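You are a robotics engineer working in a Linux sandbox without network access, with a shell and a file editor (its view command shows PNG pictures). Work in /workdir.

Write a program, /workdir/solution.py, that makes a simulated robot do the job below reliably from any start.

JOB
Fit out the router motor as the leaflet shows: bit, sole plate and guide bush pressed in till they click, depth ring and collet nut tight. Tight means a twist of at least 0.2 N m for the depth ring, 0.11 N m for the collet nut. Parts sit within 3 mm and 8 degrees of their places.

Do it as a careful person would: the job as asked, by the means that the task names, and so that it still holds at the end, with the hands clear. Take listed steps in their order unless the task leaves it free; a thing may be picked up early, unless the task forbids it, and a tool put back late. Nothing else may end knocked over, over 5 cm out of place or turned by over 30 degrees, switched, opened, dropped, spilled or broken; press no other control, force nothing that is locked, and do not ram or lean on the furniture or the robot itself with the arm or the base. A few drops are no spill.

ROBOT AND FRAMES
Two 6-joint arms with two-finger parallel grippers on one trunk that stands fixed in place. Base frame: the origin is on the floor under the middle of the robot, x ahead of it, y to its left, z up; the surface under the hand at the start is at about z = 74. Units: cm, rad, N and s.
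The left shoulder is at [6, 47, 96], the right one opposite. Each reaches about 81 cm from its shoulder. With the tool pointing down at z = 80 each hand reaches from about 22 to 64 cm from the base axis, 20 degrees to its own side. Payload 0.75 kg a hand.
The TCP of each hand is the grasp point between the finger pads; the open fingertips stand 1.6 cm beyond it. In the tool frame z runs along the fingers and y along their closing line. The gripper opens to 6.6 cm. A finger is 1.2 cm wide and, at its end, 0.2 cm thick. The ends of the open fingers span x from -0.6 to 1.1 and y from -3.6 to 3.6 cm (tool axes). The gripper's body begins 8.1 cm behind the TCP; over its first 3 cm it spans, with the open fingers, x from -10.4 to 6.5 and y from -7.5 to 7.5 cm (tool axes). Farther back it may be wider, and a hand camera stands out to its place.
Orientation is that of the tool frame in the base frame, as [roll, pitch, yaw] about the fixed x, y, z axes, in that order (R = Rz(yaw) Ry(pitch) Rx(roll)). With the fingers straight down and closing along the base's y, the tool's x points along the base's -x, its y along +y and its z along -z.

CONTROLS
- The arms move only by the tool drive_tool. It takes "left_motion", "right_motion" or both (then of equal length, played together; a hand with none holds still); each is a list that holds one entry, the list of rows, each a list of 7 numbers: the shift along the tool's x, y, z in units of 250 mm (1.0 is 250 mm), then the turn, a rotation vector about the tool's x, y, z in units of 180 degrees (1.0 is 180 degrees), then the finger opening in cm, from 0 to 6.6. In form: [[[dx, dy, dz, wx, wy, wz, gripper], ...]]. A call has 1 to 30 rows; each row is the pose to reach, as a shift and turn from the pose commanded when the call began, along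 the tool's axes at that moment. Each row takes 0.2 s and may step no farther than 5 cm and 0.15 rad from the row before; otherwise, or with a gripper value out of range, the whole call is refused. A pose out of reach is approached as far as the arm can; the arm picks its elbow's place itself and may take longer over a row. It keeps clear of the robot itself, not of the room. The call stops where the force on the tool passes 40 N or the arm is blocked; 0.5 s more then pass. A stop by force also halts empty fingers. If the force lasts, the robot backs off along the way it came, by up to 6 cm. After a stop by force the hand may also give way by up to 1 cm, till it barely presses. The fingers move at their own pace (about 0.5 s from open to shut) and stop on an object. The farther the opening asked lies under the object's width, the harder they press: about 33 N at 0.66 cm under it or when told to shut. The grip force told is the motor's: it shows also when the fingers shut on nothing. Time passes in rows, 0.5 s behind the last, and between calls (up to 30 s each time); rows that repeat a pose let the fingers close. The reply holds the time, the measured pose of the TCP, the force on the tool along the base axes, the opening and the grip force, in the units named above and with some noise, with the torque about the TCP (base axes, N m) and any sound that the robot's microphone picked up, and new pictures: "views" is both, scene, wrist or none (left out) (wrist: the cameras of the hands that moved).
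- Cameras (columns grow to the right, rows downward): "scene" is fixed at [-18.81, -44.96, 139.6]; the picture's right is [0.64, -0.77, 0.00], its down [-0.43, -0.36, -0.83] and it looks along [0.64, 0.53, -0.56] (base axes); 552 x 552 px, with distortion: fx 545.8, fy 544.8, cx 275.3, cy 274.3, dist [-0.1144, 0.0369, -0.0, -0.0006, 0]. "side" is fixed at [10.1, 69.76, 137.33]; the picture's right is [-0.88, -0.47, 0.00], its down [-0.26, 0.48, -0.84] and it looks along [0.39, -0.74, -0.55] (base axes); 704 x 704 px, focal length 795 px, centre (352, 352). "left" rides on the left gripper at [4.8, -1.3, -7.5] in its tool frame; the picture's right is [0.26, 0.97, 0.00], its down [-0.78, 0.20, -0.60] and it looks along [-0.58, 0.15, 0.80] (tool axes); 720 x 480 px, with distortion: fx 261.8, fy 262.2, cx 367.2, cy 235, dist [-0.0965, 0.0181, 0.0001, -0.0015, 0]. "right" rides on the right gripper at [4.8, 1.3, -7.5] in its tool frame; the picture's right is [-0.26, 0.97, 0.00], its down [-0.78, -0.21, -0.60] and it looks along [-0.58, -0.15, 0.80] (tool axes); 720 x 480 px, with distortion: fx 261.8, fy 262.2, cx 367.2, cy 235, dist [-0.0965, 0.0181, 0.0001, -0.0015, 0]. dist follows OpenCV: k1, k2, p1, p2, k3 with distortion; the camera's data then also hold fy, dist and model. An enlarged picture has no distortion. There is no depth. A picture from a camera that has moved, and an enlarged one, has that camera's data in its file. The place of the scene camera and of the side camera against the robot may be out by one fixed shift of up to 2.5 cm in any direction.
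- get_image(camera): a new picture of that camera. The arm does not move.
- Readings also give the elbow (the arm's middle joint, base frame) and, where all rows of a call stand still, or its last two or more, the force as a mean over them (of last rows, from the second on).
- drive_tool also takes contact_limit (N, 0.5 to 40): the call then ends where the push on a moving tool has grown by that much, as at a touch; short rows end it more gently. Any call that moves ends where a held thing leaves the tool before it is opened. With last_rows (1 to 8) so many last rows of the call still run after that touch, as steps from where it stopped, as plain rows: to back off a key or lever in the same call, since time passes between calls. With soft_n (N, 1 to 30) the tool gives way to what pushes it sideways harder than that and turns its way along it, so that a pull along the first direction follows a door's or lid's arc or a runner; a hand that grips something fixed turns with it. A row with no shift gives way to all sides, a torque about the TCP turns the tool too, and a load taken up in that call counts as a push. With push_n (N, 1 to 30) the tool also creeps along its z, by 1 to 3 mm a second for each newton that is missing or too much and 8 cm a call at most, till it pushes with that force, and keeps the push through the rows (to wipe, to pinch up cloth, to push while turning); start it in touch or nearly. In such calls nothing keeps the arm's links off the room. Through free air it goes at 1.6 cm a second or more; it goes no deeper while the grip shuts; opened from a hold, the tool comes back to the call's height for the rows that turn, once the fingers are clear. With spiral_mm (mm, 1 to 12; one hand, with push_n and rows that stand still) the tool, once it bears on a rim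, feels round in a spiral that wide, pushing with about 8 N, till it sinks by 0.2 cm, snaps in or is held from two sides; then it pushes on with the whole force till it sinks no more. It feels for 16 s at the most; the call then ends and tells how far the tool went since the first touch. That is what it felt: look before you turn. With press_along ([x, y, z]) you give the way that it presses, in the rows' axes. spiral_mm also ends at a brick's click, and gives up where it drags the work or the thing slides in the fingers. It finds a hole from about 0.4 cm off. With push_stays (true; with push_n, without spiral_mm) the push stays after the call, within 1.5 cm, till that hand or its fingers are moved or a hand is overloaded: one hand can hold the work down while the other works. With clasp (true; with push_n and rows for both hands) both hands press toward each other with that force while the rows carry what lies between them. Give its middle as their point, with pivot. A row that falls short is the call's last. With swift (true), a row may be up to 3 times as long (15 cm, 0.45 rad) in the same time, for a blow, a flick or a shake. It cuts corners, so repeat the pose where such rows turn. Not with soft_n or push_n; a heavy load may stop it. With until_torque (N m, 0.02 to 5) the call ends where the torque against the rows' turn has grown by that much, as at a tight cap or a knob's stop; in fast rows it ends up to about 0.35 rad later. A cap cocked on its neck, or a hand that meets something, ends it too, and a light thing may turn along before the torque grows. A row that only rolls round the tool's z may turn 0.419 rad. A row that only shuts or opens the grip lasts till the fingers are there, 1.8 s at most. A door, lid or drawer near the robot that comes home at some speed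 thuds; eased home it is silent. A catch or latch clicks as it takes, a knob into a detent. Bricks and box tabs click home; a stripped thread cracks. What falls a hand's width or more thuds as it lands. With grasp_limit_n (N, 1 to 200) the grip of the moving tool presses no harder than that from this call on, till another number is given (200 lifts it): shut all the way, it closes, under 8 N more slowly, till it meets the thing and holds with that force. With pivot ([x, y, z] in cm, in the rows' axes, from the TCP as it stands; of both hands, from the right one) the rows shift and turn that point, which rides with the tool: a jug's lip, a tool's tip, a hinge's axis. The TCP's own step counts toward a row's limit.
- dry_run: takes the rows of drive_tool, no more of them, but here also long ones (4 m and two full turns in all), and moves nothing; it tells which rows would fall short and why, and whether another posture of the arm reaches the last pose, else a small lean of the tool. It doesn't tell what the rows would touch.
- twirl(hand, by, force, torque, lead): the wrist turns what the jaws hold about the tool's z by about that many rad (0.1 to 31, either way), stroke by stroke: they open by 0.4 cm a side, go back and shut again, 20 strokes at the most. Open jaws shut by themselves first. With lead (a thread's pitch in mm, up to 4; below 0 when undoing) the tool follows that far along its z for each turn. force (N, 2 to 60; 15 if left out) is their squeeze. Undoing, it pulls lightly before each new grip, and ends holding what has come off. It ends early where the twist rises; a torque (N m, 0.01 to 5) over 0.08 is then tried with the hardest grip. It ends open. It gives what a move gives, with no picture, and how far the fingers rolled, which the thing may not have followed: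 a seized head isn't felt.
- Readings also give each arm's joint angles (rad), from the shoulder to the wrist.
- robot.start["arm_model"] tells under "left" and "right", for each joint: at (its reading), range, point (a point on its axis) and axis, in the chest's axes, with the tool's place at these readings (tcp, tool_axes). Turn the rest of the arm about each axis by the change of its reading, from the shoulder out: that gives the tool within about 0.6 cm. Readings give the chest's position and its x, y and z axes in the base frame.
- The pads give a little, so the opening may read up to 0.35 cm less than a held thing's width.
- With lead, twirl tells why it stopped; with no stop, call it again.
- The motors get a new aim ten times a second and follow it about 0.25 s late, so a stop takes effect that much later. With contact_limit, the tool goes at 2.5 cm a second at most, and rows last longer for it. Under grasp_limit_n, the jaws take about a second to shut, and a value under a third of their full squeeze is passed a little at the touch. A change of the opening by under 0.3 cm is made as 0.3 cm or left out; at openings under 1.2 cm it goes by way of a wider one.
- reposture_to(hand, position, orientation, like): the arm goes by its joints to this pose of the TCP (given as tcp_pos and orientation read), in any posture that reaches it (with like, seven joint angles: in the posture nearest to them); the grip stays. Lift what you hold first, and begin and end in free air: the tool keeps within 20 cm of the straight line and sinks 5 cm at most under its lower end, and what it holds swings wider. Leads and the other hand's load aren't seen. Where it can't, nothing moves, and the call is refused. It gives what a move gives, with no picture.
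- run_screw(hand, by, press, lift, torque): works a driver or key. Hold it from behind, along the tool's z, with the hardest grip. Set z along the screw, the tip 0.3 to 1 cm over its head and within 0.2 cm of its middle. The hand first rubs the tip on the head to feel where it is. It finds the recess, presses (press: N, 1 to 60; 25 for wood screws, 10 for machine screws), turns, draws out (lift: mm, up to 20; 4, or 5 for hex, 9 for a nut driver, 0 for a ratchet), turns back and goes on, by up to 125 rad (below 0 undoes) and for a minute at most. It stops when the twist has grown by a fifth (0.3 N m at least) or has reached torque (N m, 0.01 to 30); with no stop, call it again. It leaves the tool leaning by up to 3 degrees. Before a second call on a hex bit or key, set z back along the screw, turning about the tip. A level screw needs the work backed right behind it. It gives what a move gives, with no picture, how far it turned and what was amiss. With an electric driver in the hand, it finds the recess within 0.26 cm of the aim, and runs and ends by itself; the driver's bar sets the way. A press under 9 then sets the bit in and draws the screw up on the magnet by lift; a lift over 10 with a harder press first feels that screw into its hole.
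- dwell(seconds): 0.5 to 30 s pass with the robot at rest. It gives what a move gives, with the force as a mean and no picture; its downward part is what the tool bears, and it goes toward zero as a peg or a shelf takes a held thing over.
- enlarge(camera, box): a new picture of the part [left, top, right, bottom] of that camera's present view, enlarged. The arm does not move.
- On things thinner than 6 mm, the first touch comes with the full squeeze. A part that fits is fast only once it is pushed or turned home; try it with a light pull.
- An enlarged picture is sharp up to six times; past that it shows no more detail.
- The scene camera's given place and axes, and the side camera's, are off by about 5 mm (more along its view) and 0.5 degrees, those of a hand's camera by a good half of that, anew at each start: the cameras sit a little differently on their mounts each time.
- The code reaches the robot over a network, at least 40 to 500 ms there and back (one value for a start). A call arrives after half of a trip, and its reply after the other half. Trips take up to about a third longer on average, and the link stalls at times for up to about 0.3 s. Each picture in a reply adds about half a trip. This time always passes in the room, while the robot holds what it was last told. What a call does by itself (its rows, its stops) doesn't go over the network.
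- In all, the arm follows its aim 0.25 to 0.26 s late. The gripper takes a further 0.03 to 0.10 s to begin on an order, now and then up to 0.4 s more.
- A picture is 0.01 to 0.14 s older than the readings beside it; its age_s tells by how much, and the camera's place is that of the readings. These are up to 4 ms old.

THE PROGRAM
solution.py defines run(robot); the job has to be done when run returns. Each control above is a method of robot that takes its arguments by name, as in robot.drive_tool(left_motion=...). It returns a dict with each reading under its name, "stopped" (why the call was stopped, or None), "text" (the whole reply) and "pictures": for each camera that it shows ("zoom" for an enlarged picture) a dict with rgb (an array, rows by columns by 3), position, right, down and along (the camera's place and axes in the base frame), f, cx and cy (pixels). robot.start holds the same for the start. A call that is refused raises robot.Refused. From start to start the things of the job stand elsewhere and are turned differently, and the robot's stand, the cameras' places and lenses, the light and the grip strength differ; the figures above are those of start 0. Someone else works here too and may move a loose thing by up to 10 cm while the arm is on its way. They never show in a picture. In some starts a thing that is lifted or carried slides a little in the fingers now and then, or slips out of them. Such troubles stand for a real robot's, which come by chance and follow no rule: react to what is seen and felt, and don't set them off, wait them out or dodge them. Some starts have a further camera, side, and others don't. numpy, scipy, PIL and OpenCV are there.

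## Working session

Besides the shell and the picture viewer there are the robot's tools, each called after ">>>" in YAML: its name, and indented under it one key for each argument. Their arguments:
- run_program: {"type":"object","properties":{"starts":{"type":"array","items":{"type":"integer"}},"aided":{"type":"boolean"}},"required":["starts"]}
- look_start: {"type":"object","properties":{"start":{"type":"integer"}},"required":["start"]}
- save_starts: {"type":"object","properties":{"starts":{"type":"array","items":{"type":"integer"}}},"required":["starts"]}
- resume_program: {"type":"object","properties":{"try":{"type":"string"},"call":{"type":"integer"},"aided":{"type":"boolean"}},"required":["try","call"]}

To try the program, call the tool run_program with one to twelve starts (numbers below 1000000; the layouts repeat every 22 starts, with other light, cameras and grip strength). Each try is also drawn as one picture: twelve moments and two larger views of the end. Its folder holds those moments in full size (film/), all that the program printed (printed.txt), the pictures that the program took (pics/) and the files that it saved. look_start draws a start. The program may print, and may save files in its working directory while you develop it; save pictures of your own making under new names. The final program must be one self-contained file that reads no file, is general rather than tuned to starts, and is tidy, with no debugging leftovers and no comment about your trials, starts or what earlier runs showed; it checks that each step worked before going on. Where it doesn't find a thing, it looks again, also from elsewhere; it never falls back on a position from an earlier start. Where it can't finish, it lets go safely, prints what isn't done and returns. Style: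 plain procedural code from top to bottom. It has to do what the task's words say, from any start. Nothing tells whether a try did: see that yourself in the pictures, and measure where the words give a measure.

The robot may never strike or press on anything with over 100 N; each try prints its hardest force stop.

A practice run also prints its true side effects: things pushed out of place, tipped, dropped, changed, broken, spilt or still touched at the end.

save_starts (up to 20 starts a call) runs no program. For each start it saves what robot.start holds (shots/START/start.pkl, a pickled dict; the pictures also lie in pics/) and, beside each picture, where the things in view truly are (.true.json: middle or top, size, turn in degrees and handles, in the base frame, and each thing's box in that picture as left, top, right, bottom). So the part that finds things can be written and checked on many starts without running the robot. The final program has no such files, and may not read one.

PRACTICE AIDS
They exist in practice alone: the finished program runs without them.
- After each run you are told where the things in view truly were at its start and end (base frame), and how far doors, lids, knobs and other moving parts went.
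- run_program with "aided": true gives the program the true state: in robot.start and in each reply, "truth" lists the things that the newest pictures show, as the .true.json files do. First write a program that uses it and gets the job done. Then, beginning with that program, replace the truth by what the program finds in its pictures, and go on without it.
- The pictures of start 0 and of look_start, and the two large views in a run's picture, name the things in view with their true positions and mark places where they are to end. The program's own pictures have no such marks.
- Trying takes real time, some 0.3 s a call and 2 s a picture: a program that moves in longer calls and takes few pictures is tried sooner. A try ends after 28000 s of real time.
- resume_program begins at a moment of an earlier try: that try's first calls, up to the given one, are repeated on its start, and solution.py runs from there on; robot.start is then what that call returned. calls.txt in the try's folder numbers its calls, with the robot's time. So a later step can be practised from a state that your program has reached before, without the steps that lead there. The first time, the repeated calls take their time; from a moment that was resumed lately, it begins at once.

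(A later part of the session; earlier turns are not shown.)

View /workdir/tmp/scenes0.png

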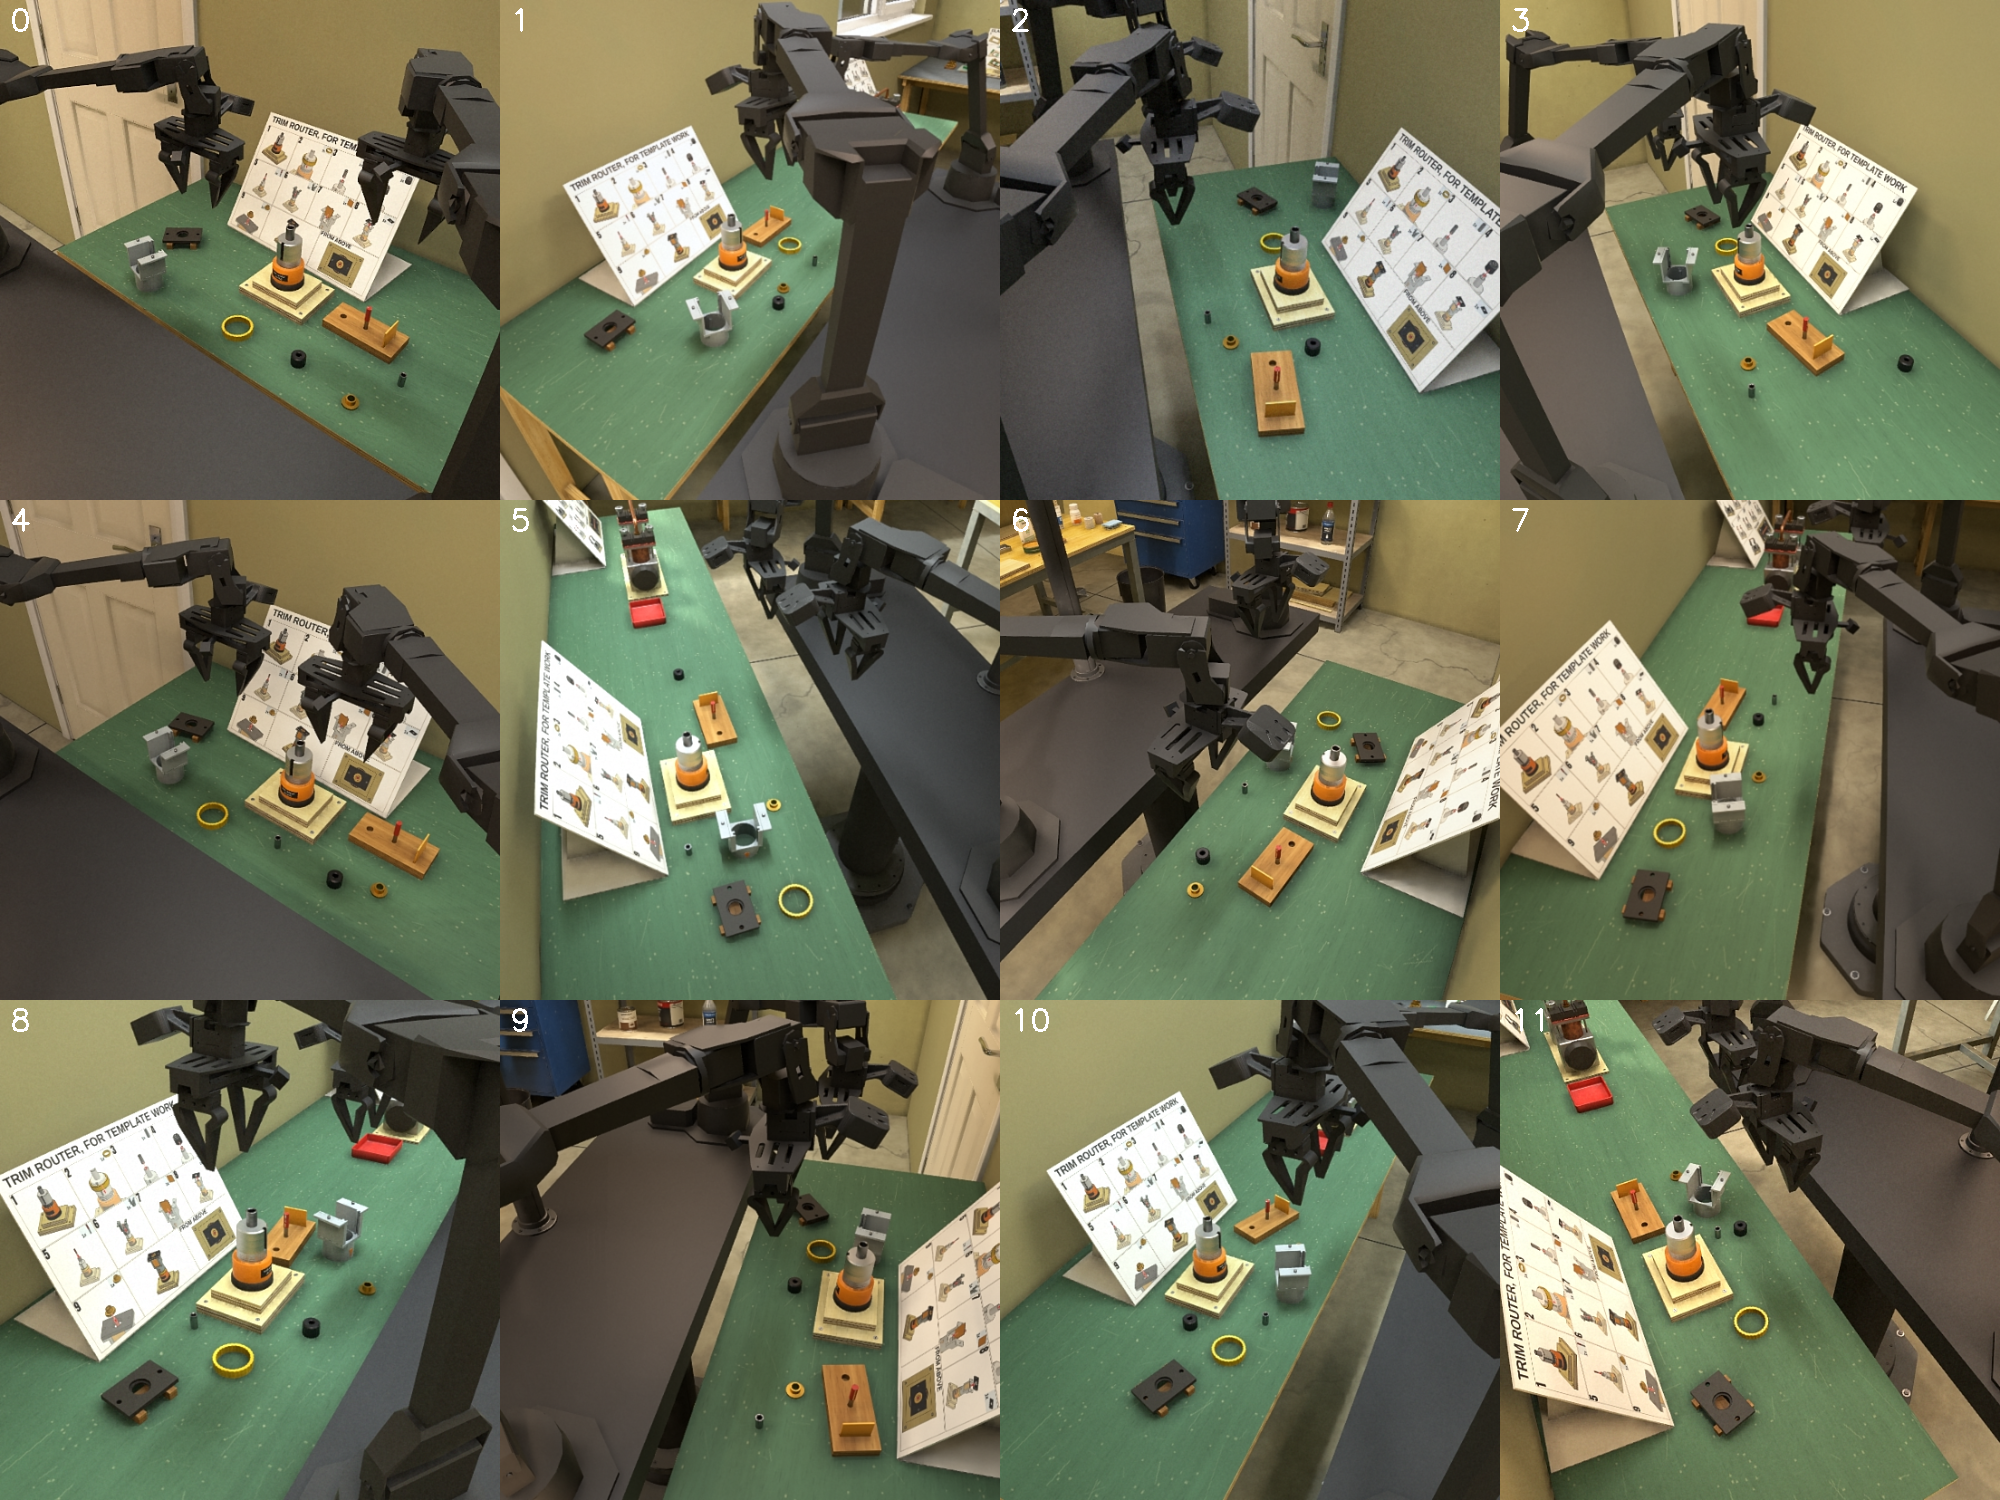

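View /workdir/tmp/scenes1.png

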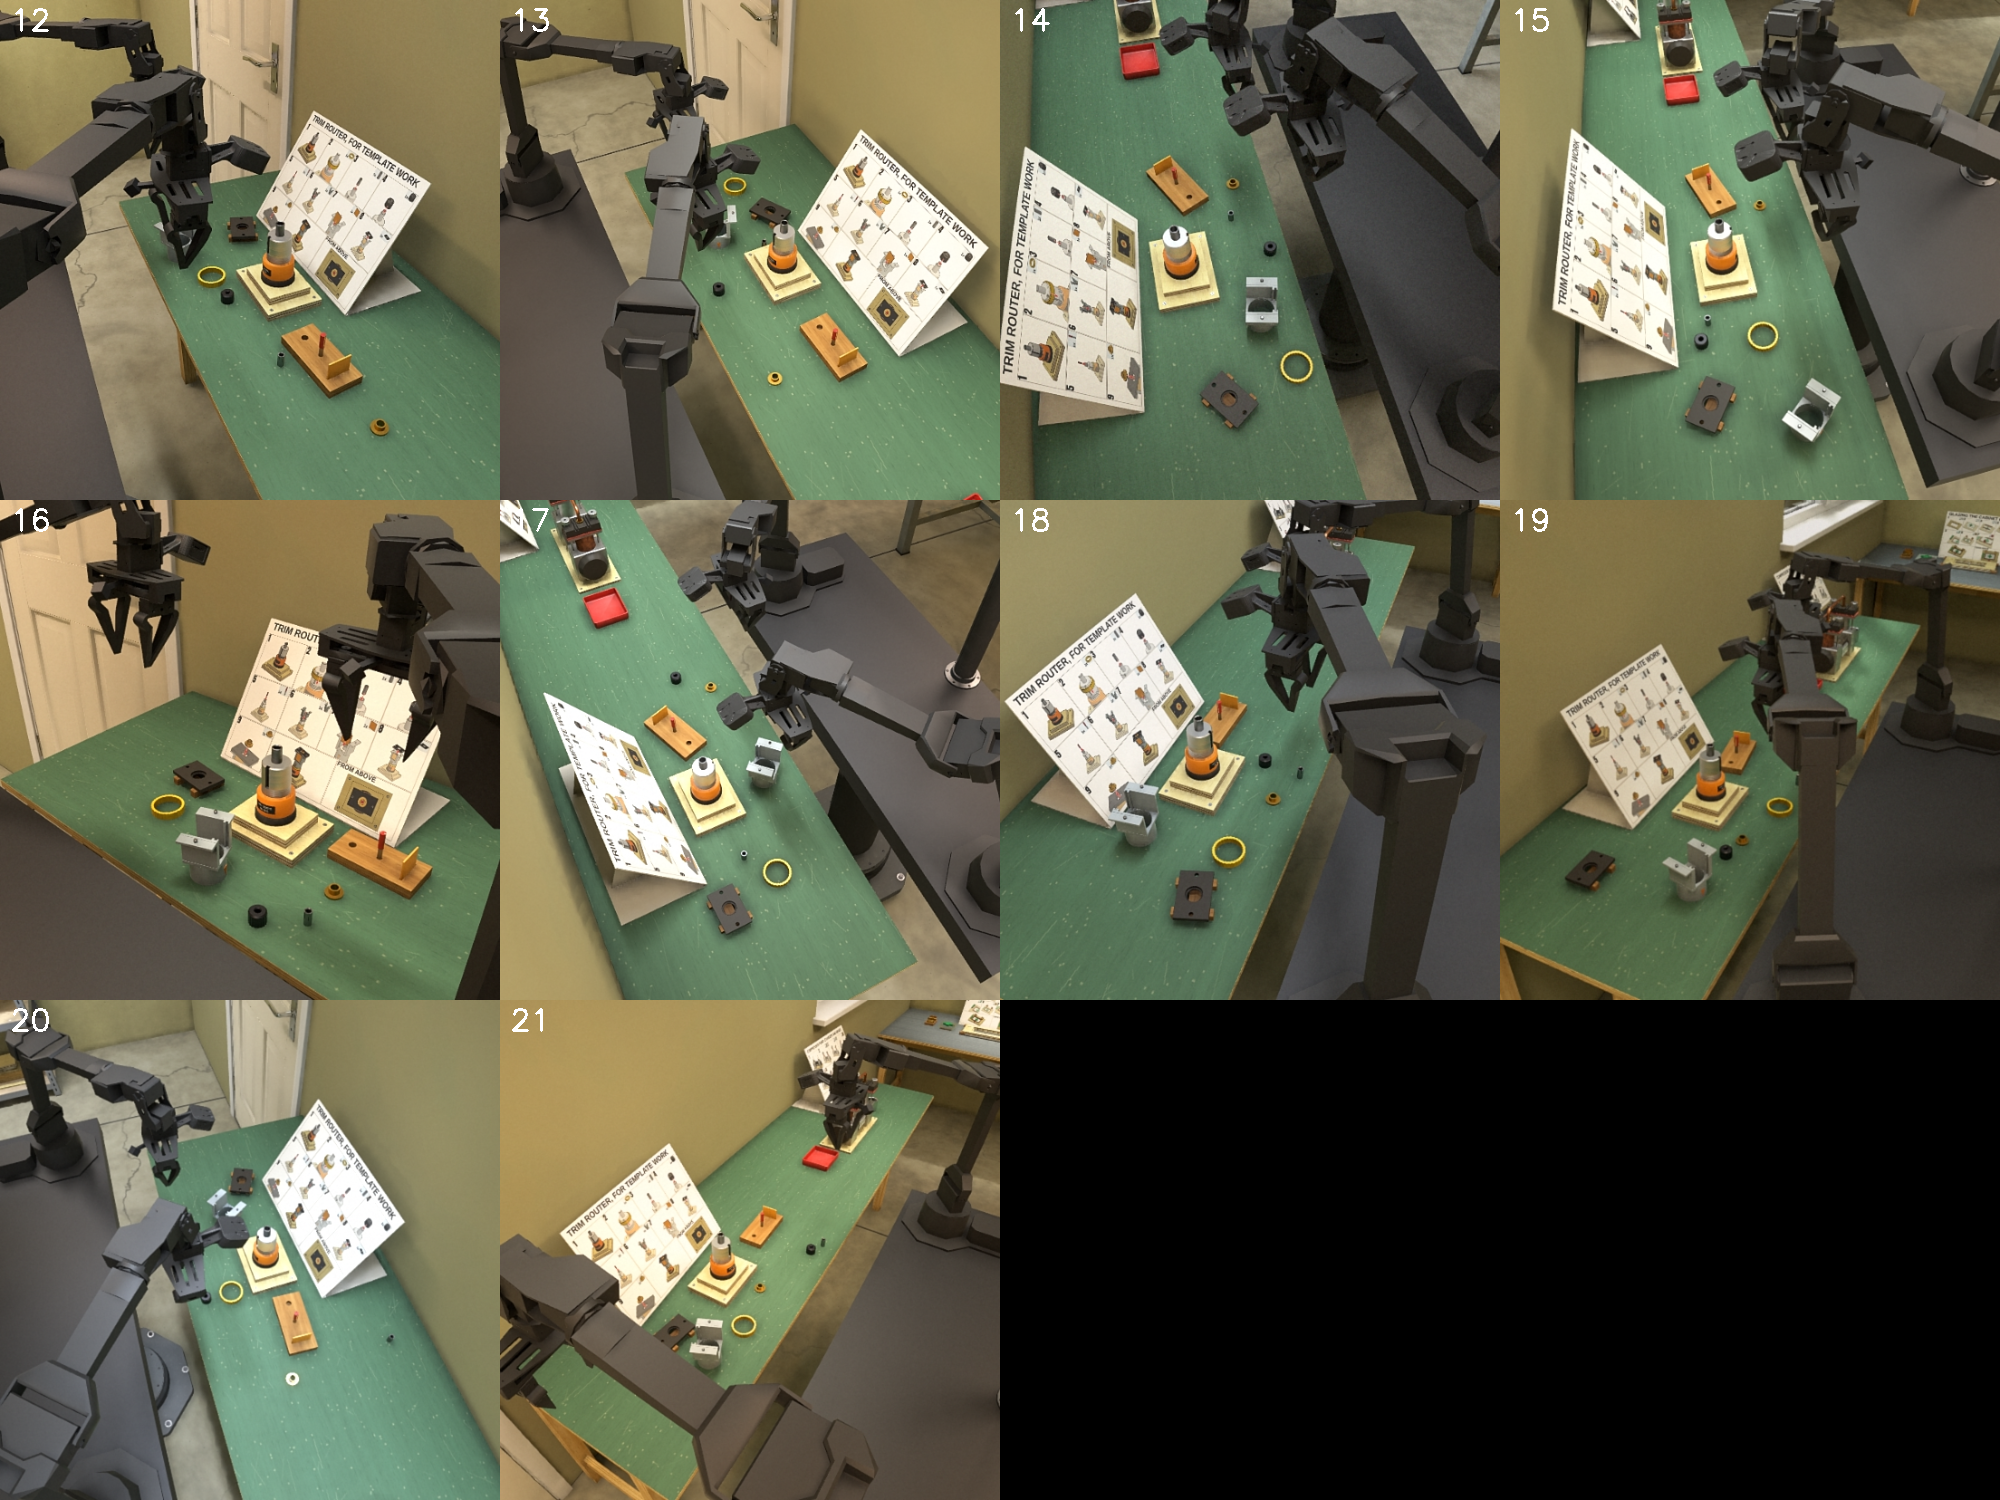

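```bash
cd /workdir; cat > solution.py <<'EOF'
import numpy as np, cv2
def run(robot):
    boxes = {'a':[0,250,130,380],'b':[90,220,220,350],'c':[180,160,310,290],'d':[40,340,170,470],'e':[130,290,260,420],'f':[220,240,350,370],'g':[80,400,210,530],'h':[170,340,300,470],
      'motor':[270,300,430,490],'base':[310,510,450,650],'sole':[140,540,260,660],'block':[350,290,470,410],'small':[420,310,560,490]}
    for k,b in boxes.items():
        r = robot.enlarge(camera='side', box=b)
        p = r['pictures']['zoom']
        print(k, {a:(v if a!='rgb' else v.shape) for a,v in p.items()})
        cv2.imwrite(f'z_{k}.png', p['rgb'][:,:,::-1])
    print(r['text'])
    print([k for k in r])
    print([a for a in dir(robot)])
EOF
```

```text
(no output)
```

>>> run_program:
  starts: [0]

```text
start 0: the program ran to its end; ended at 2 s after 13 calls; force stops 0; side effects: none; picture: runs/003_start0/film.png
truly, at the start (base frame, cm): collet middle [40.4, -30.8, 75.3], turned -179.0 degrees; router base middle [31.2, 23.5, 78.8], turned 74.0 degrees; chip shield middle [47.0, -24.8, 76.9], turned -3.0 degrees; depth ring middle [32.5, -0.5, 74.7], turned 117.0 degrees; collet nut middle [33.2, -14.2, 75.1], turned -5.0 degrees; template bit middle [47.2, -19.7, 77.6], turned -93.0 degrees; sole plate middle [47.4, 30.1, 75.8], turned -51.0 degrees; guide bush middle [31.4, -26.1, 74.7], turned -121.0 degrees; collet block middle [47.2, -19.7, 74.9], turned -93.0 degrees; leaflet middle [67.1, 4.9, 87.3], turned -96.0 degrees; sole rest middle [47.4, 30.1, 74.7], turned -51.0 degrees
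truly, at the end (base frame, cm): collet middle [40.4, -30.8, 75.3], turned -179.0 degrees; router base middle [31.2, 23.5, 78.8], turned 74.0 degrees; chip shield middle [47.0, -24.8, 76.9], turned -3.0 degrees; depth ring middle [32.5, -0.5, 74.7], turned 117.0 degrees; collet nut middle [33.2, -14.2, 75.1], turned -5.0 degrees; template bit middle [47.2, -19.7, 77.6], turned -93.0 degrees; sole plate middle [47.4, 30.1, 75.8], turned -51.0 degrees; guide bush middle [31.4, -26.1, 74.7], turned -121.0 degrees; collet block middle [47.2, -19.7, 74.9], turned -93.0 degrees; leaflet middle [67.1, 4.9, 87.3], turned -96.0 degrees; sole rest middle [47.4, 30.1, 74.7], turned -51.0 degrees
), 'f': 4305.2, 'cx': 714.8, 'cy': 606.5, 'age_s': 0.083, 'rgb': (704, 704, 3)}
g {'position': array([ 10.1 ,  69.76, 137.33]), 'right': array([-0.8834, -0.4687,  0.    ]), 'down': array([-0.2567,  0.4838, -0.8367]), 'along': array([ 0.3922, -0.7391, -0.5477]), 'f': 4305.2, 'cx': 1473.0, 'cy': -259.9, 'age_s': 0.072, 'rgb': (704, 704, 3)}
h {'position': array([ 10.1 ,  69.76, 137.33]), 'right': array([-0.8834, -0.4687,  0.    ]), 'down': array([-0.2567,  0.4838, -0.8367]), 'along': array([ 0.3922, -0.7391, -0.5477]), 'f': 4305.2, 'cx': 985.6, 'cy': 65.0, 'age_s': 0.115, 'rgb': (704, 704, 3)}
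motor {'position': array([ 10.1 ,  69.76, 137.33]), 'right': array([-0.8834, -0.4687,  0.    ]), 'down': array([-0.2567,  0.4838, -0.8367]), 'along': array([ 0.3922, -0.7391, -0.5477]), 'f': 2945.7, 'cx': 359.4, 'cy': 192.7, 'age_s': 0.068, 'rgb': (704, 704, 3)}
base {'position': array([ 10.1 ,  69.76, 137.33]), 'right': array([-0.8834, -0.4687,  0.    ]), 'down': array([-0.2567,  0.4838, -0.8367]), 'along': array([ 0.3922, -0.7391, -0.5477]), 'f': 3997.7, 'cx': 211.2, 'cy': -794.5, 'age_s': 0.104, 'rgb': (704, 704, 3)}
sole {'position': array([ 10.1 ,  69.76, 137.33]), 'right': array([-0.8834, -0.4687,  0.    ]), 'down': array([-0.2567,  0.4838, -0.8367]), 'along': array([ 0.3922, -0.7391, -0.5477]), 'f': 4664.0, 'cx': 1243.7, 'cy': -1102.9, 'age_s': 0.094, 'rgb': (704, 704, 3)}
block {'position': array([ 10.1 ,  69.76, 137.33]), 'right': array([-0.8834, -0.4687,  0.    ]), 'down': array([-0.2567,  0.4838, -0.8367]), 'along': array([ 0.3922, -0.7391, -0.5477]), 'f': 4664.0, 'cx': 11.7, 'cy': 363.7, 'age_s': 0.053, 'rgb': (704, 704, 3)}
small {'position': array([ 10.1 ,  69.76, 137.33]), 'right': array([-0.8834, -0.4687,  0.    ]), 'down': array([-0.2567,  0.4838, -0.8367]), 'along': array([ 0.3922, -0.7391, -0.5477]), 'f': 3109.3, 'cx': -187.7, 'cy': 164.3, 'age_s': 0.079, 'rgb': (704, 704, 3)}
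3.91 times; it has an f, cx and cy of its own
['stopped', 'text', '3.91 times; it has an f, cx and cy of its own', 'pictures']
['Refused', '__class__', '__delattr__', '__dict__', '__dir__', '__doc__', '__eq__', '__firstlineno__', '__format__', '__ge__', '__getattr__', '__getattribute__', '__getstate__', '__gt__', '__hash__', '__init__', '__init_subclass__', '__le__', '__lt__', '__module__', '__ne__', '__new__', '__reduce__', '__reduce_ex__', '__repr__', '__setattr__', '__sizeof__', '__static_attributes__', '__str__', '__subclasshook__', '__weakref__', '_answer', '_n', 'start']
```

```bash
cd /workdir; ls runs/003_start0 runs/003_start0/*/ | head -80; cd runs/003_start0; python3 -c "
import cv2,numpy as np
L=lambda k:cv2.imread(f'z_{k}.png')
cv2.imwrite('/workdir/tmp/l1.png',np.vstack([np.hstack([L('a'),L('b'),L('c')]),np.hstack([L('d'),L('e'),L('f')])]))
L2=lambda k:cv2.resize(L(k),(704,704)) if L(k).shape[:2]!=(704,704) else L(k)
cv2.imwrite('/workdir/tmp/l2.png',np.vstack([np.hstack([L2('g'),L2('h'),L2('motor')]),np.hstack([L2('base'),L2('sole'),L2('block')])]))
"
```

```text
runs/003_start0:
calls.txt
film
film.png
pics
printed.txt
solution.py
z_a.png
z_b.png
z_base.png
z_block.png
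z_c.png
z_d.png
z_e.png
z_f.png
z_g.png
z_h.png
z_motor.png
z_small.png
z_sole.png

runs/003_start0/film/:
00_0s.png
01_0s.png
02_0s.png
03_0s.png
04_0s.png
05_0s.png
06_2s.png
07_2s.png
08_2s.png
09_2s.png
10_2s.png
11_2s.png

runs/003_start0/pics/:
000_left.json
000_left.png
000_right.json
000_right.png
000_scene.json
000_scene.png
000_side.json
000_side.png
001_zoom.json
001_zoom.png
002_zoom.json
002_zoom.png
003_zoom.json
003_zoom.png
004_zoom.json
004_zoom.png
005_zoom.json
005_zoom.png
006_zoom.json
006_zoom.png
007_zoom.json
007_zoom.png
008_zoom.json
008_zoom.png
009_zoom.json
009_zoom.png
010_zoom.json
010_zoom.png
011_zoom.json
011_zoom.png
012_zoom.json
012_zoom.png
013_zoom.json
013_zoom.png
```

View /workdir/tmp/l1.png

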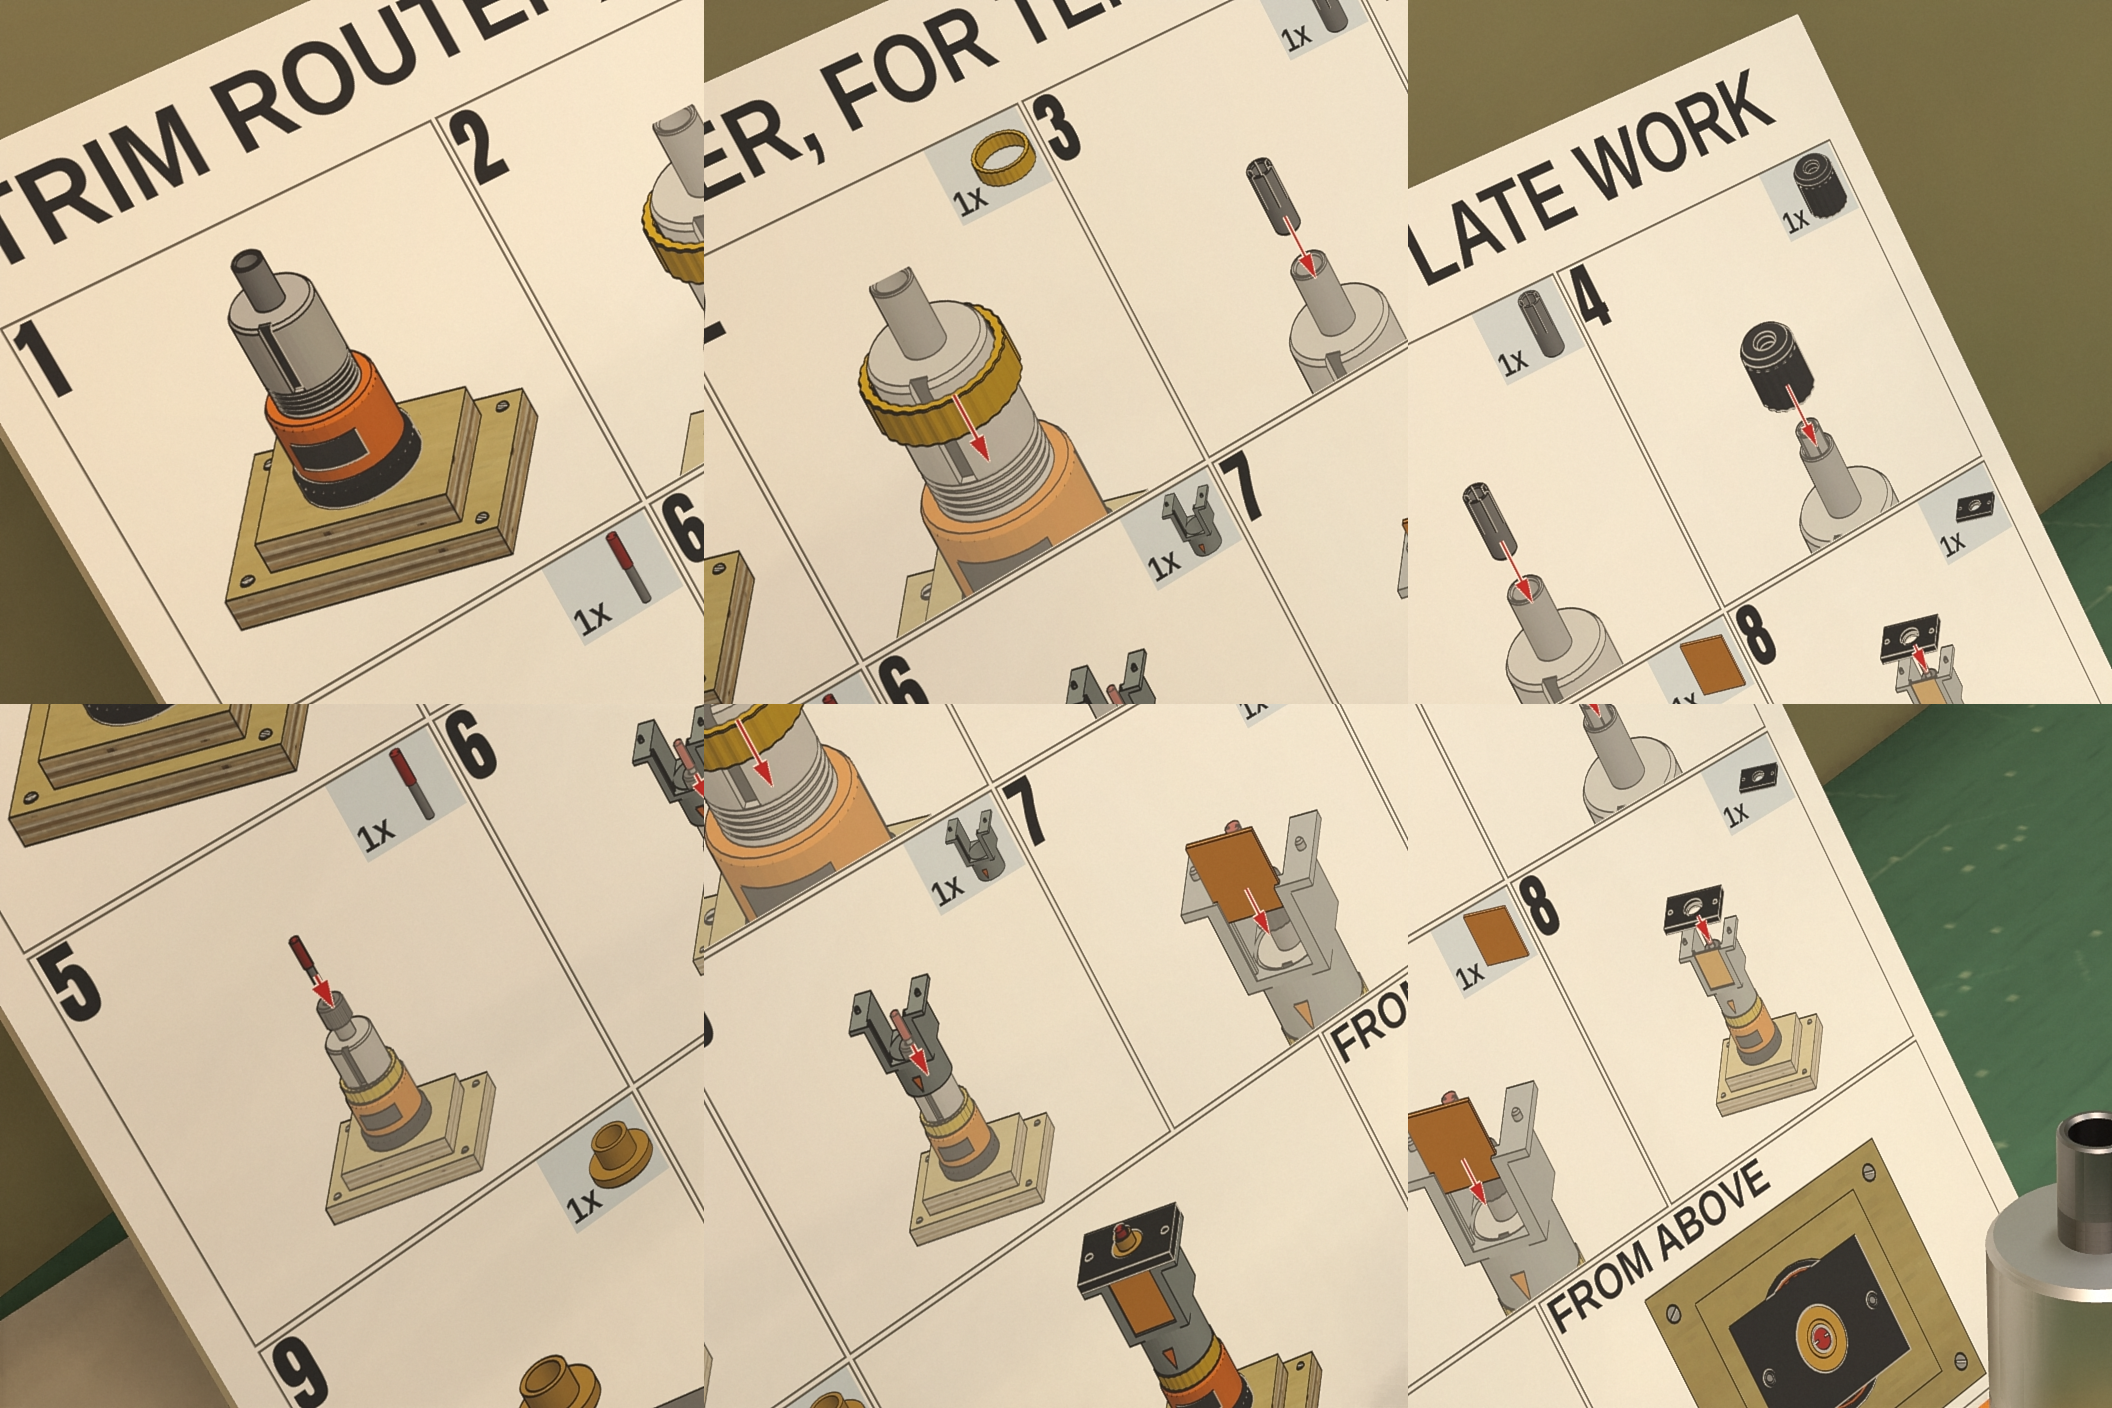

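View /workdir/tmp/l2.png

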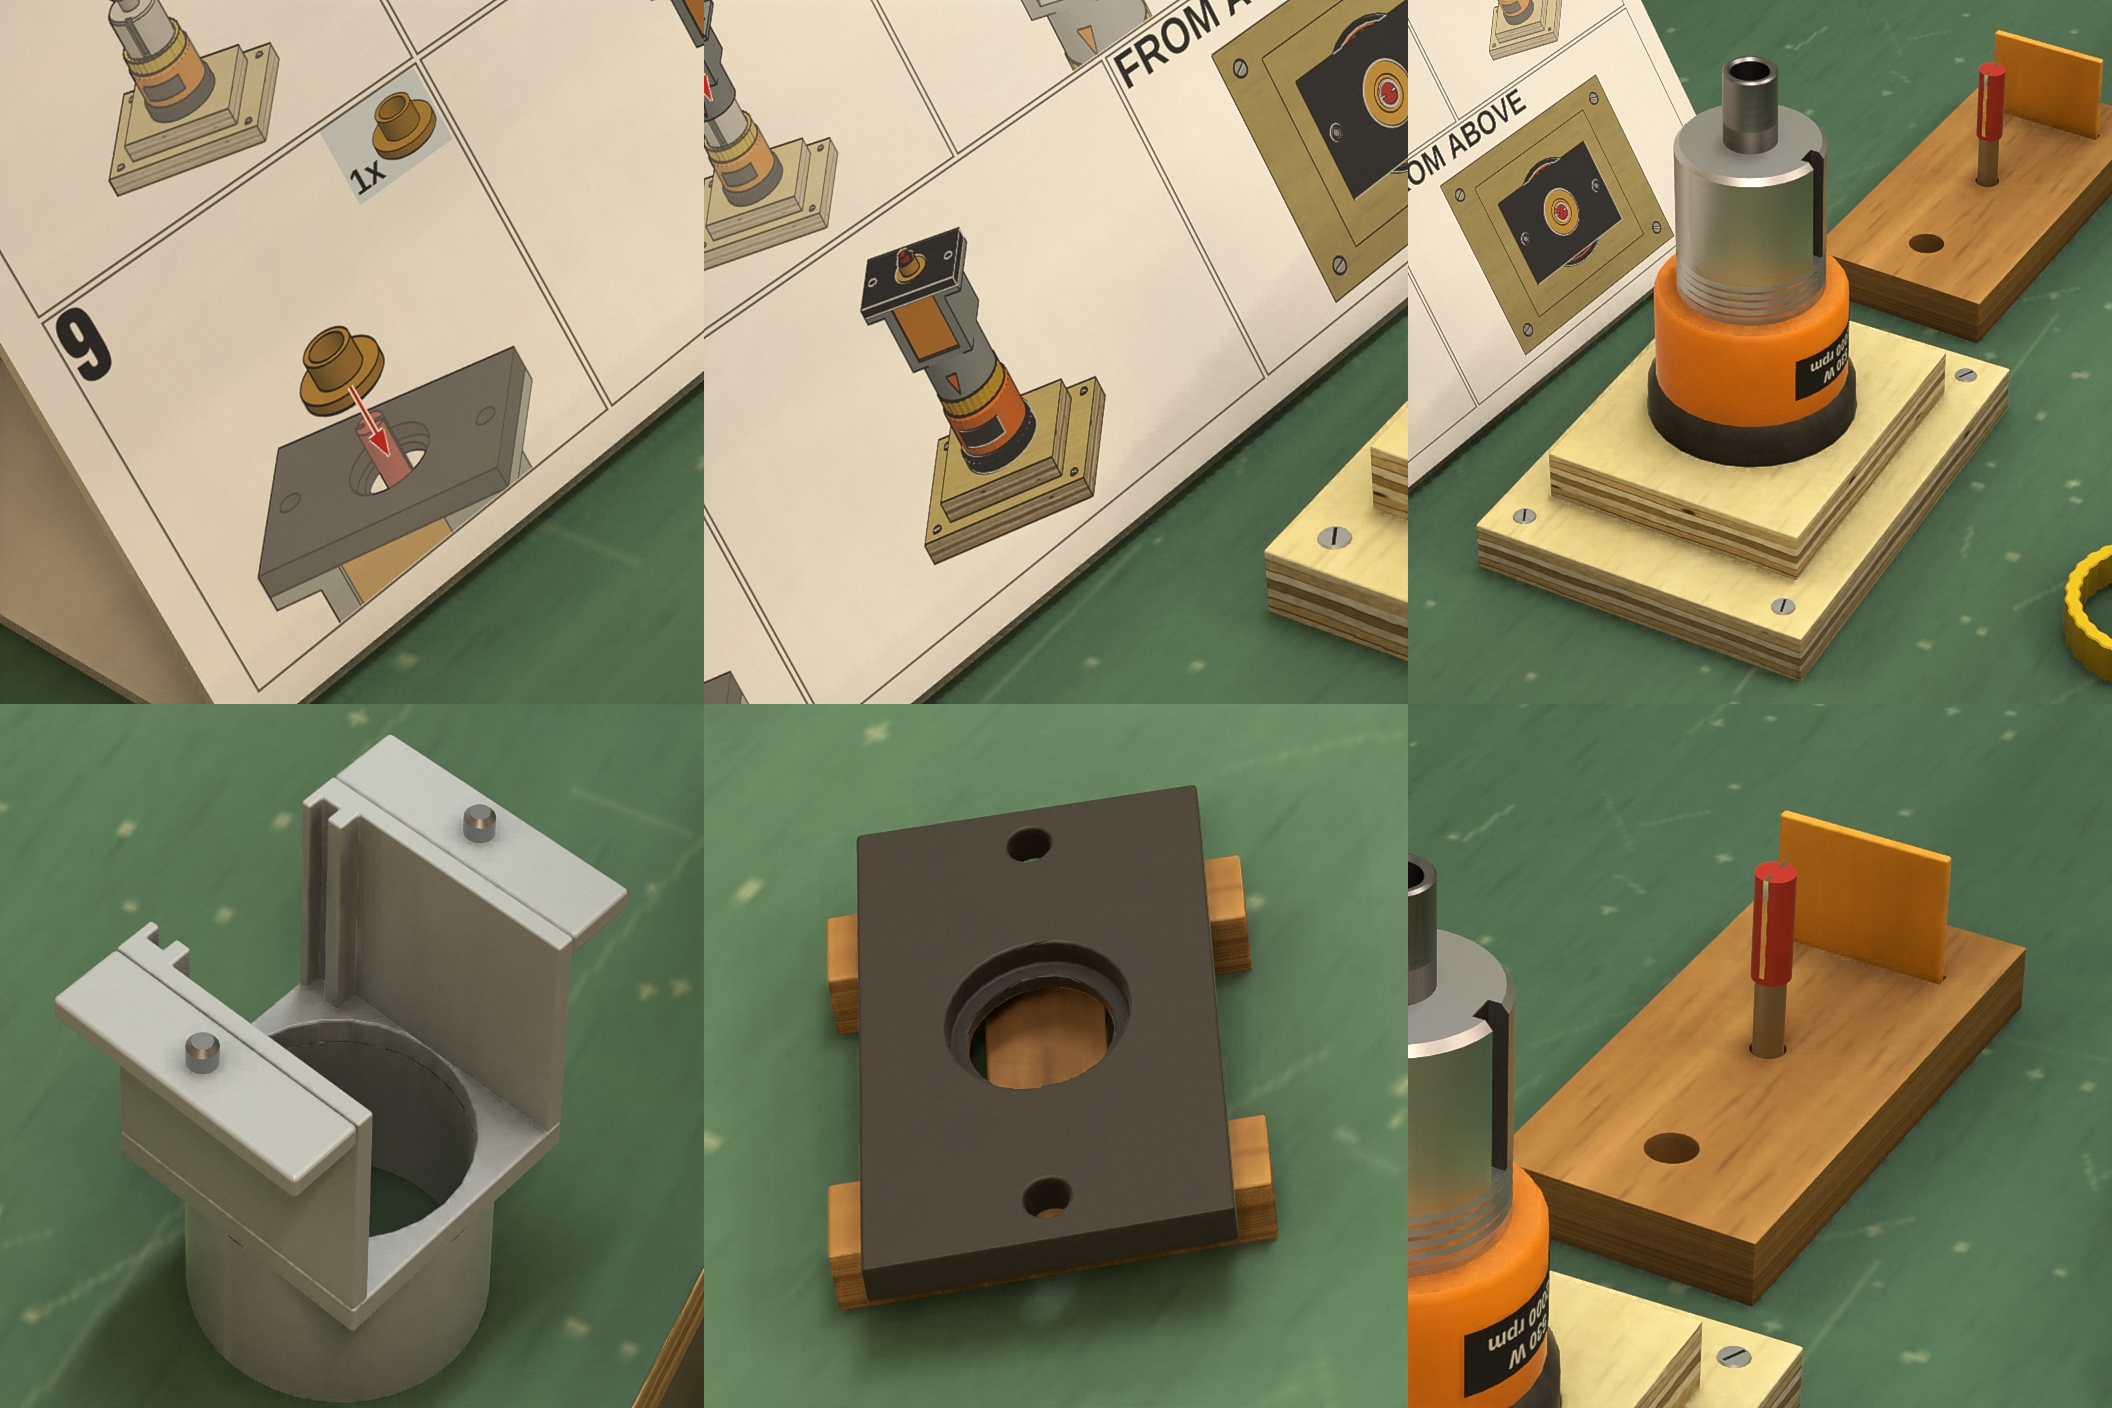

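```bash
cd /workdir; mkdir -p dev; cat > dev/exp1.py <<'EOF'
import numpy as np, cv2, pickle, time
from scipy.spatial.transform import Rotation as Rot
LOG=[]
def R_of(r,h): return Rot.from_euler('xyz', r[h+'_orientation']).as_matrix()
DOWN=np.diag([-1.,1,-1])
def Rz(a): return Rot.from_euler('z',a,degrees=True).as_matrix()
def Ry(a): return Rot.from_euler('y',a,degrees=True).as_matrix()
def Rx(a): return Rot.from_euler('x',a,degrees=True).as_matrix()
class Arm:
    def __init__(s,robot,h):
        s.robot=robot; s.h=h; s.p=np.array(robot.start[h+'_tcp_pos']); s.R=R_of(robot.start,h); s.g=6.6
    def go(s,p,R=None,g=None,views='none',step=2.5,hold=0,tag='',**kw):
        p=np.array(p,float); R=s.R if R is None else R
        if g is not None: s.g=g
        d=s.R.T@(p-s.p); w=Rot.from_matrix(s.R.T@R).as_rotvec()
        n=int(max(1,np.ceil(np.linalg.norm(d)/step*1.5),np.ceil(np.linalg.norm(w)/0.14*1.5)))
        n=min(n,30-hold)
        t=np.arange(1,n+1)/n; t=t*t*(3-2*t)
        rows=[list(d*k/25)+list(w*k/np.pi)+[s.g] for k in list(t)+[1]*hold]
        t0=time.time()
        r=s.robot.drive_tool(**{s.h+'_motion':[[[float(x) for x in row] for row in rows]]},views=views,**kw)
        s.p=p; s.R=R
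        e=np.array(r[s.h+'_tcp_pos'])-p; ew=np.degrees(Rot.from_matrix(R_of(r,s.h)@R.T).as_rotvec())
        print(tag,s.h,'cmd',p.round(2),'err',e.round(2),ew.round(2),'F',r[s.h+'_force'],r[s.h+'_torque'],r['stopped'],'t',r['time'],'real %.1f'%(time.time()-t0))
        LOG.append(dict(h=s.h,p=p,R=R,r=r,tag=tag))
        return r
def run(robot):
    L=Arm(robot,'left'); Rr=Arm(robot,'right')
    r=Rr.go([30,-35,107],DOWN)
    print(r['text']); print({k:v for k,v in r.items() if k not in('text','pictures')})
    L.go([42,0,100],DOWN,views='wrist')
    for ax in range(3):
        for sg in (1,-1,-1,1):
            for i in range(6):
                d=np.zeros(3); d[ax]=0.2*sg
                L.go(L.p+d,tag='s%d'%ax)
    for p,R in [([42,0,100],DOWN),([46,-2,98],DOWN),([46,-2,98],Rz(-45)@DOWN),([46,-2,98],Rz(-90)@DOWN),([46,-2,98],Rz(45)@DOWN),([46,5,100],Rz(0)@Ry(20)@DOWN),([40,12,100],Rz(-45)@Ry(15)@DOWN),([34,-2,95],DOWN),([34,-2,84],DOWN),([36,-14,84],DOWN),([36,-14,95],DOWN),([33,23,95],DOWN),([33,23,90],Rz(-20)@DOWN),([47,30,90],DOWN),([47,30,82],Rz(30)@DOWN),([47,30,100],DOWN)]:
        L.go(p,R,views='wrist',hold=1,tag='v')
    pickle.dump(LOG,open('log.pkl','wb'))
EOF
cp dev/exp1.py solution.py
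```

```text
(no output)
```

>>> run_program:
  starts: [0]

```text
start 0: the program ran to its end; ended at 106 s after 90 calls; force stops 0; side effects: none; picture: runs/004_start0/film.png
truly, at the start (base frame, cm): collet middle [40.4, -30.8, 75.3], turned -179.0 degrees; router base middle [31.2, 23.5, 78.8], turned 74.0 degrees; chip shield middle [47.0, -24.8, 76.9], turned -3.0 degrees; depth ring middle [32.5, -0.5, 74.7], turned 117.0 degrees; collet nut middle [33.2, -14.2, 75.1], turned -5.0 degrees; template bit middle [47.2, -19.7, 77.6], turned -93.0 degrees; sole plate middle [47.4, 30.1, 75.8], turned -51.0 degrees; guide bush middle [31.4, -26.1, 74.7], turned -121.0 degrees; collet block middle [47.2, -19.7, 74.9], turned -93.0 degrees; leaflet middle [67.1, 4.9, 87.3], turned -96.0 degrees; sole rest middle [47.4, 30.1, 74.7], turned -51.0 degrees
truly, at the end (base frame, cm): collet middle [40.4, -30.8, 75.3], turned -179.0 degrees; router base middle [32.4, 24.4, 78.8], turned 35.0 degrees; chip shield middle [47.0, -24.8, 76.9], turned -3.0 degrees; depth ring middle [32.5, -0.5, 74.7], turned 117.0 degrees; collet nut middle [33.2, -14.2, 75.1], turned -5.0 degrees; template bit middle [47.2, -19.7, 77.6], turned -93.0 degrees; sole plate middle [47.4, 30.1, 75.8], turned -51.0 degrees; guide bush middle [31.4, -26.1, 74.7], turned -121.0 degrees; sole rest middle [47.4, 30.1, 74.7], turned -51.0 degrees; collet block middle [47.2, -19.7, 74.9], turned -93.0 degrees; leaflet middle [67.1, 4.9, 87.3], turned -96.0 degrees
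0.9 real 0.6
s2 left cmd [42.  -0.  99.6] err [-5.76  2.22  0.73] [ 0.78  0.63 -0.21] F [-2.4, 3.0, -3.3] [-0.09, -0.05, 0.06] None t 61.7 real 0.3
s2 left cmd [42.  -0.  99.8] err [-5.79  2.23  0.74] [ 0.72  0.51 -0.21] F [-2.8, 3.5, -2.3] [-0.09, -0.06, 0.01] None t 62.5 real 0.3
s2 left cmd [ 42.  -0. 100.] err [-5.81  2.27  1.22] [ 0.32  0.29 -0.21] F [-4.4, 5.6, -2.6] [-0.06, -0.06, 0.01] None t 63.3 real 0.3
v left cmd [ 42.   0. 100.] err [-5.81  2.26  1.27] [ 0.32  0.17 -0.21] F [0.4, -0.1, -0.8] [0.05, 0.03, 0.0] None t 64.3 real 1.0
v left cmd [46. -2. 98.] err [-8.7   3.67  3.11] [-0.09  0.   -0.32] F [-2.7, 3.4, -1.5] [-0.11, -0.07, 0.0] None t 65.4 real 1.1
v left cmd [46. -2. 98.] err [-8.62  3.71  2.04] [ 0.83  0.54 -0.01] F [2.2, -2.7, 1.4] [0.08, 0.06, -0.03] None t 68.0 real 2.1
v left cmd [46. -2. 98.] err [-8.55  3.66  1.6 ] [1.03 0.78 0.31] F [3.4, -4.4, 1.3] [0.05, 0.05, 0.0] None t 70.7 real 1.8
v left cmd [46. -2. 98.] err [-8.58  3.77  2.7 ] [ 0.27  0.27 -0.28] F [-2.3, 3.6, -1.6] [-0.11, -0.04, 0.0] None t 76.8 real 3.0
v left cmd [ 46.   5. 100.] err [-8.52  3.65  2.48] [ 0.19  0.4  -0.04] F [-3.2, 2.7, -0.5] [-0.04, -0.08, 0.03] None t 79.6 real 1.9
v left cmd [ 40.  12. 100.] err [-8.31  3.67  2.03] [0.64 1.08 0.42] F [4.5, -3.9, 2.0] [0.03, 0.12, -0.02] None t 82.3 real 1.6
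v left cmd [34. -2. 95.] err [-8.73  4.09  3.11] [ 0.26 -0.12 -0.32] F [-1.6, 4.2, -1.6] [0.08, 0.06, 0.0] None t 85.2 real 1.9
v left cmd [34. -2. 84.] err [-8.54  3.63  3.63] [-0.61 -0.51 -0.27] F [-0.2, -1.3, 1.5] [0.13, 0.06, 0.02] None t 87.4 real 1.4
v left cmd [ 36. -14.  84.] err [-8.64  5.46  2.9 ] [ 0.32 -0.17 -0.32] F [-0.9, 3.7, 0.2] [-0.1, -0.03, -0.02] None t 89.5 real 1.7
v left cmd [ 36. -14.  95.] err [-8.78  5.62 -8.3 ] [ 1.01  0.05 -0.32] F [0.8, 0.1, -1.1] [-0.13, -0.05, 0.0] None t 90.5 real 1.1
v left cmd [33. 23. 95.] err [-8.93  5.37 -7.11] [ 0.02  0.4  -0.09] F [2.4, -3.3, -0.3] [0.07, 0.07, 0.0] None t 96.1 real 2.6
v left cmd [33. 23. 90.] err [-8.74  5.15 -6.47] [-1.26 -0.52  0.02] F [0.1, -0.6, 0.5] [0.05, 0.06, -0.03] None t 97.8 real 1.4
v left cmd [47. 30. 90.] err [-9.25  5.45 -6.84] [-1.12  0.   -0.21] F [-3.5, 0.9, 0.5] [-0.03, -0.07, 0.0] None t 100.7 real 1.7
v left cmd [47. 30. 82.] err [-8.59  5.14 -6.35] [-1.17 -0.8  -0.57] F [-1.3, 2.4, 14.5] [0.02, 0.31, -0.15] None t 102.7 real 1.4
v left cmd [ 47.  30. 100.] err [-9.26  5.59 -8.04] [-0.5   1.43  0.27] F [-0.1, 0.5, -2.8] [-0.03, -0.08, 0.01] None t 105.8 real 1.9
```

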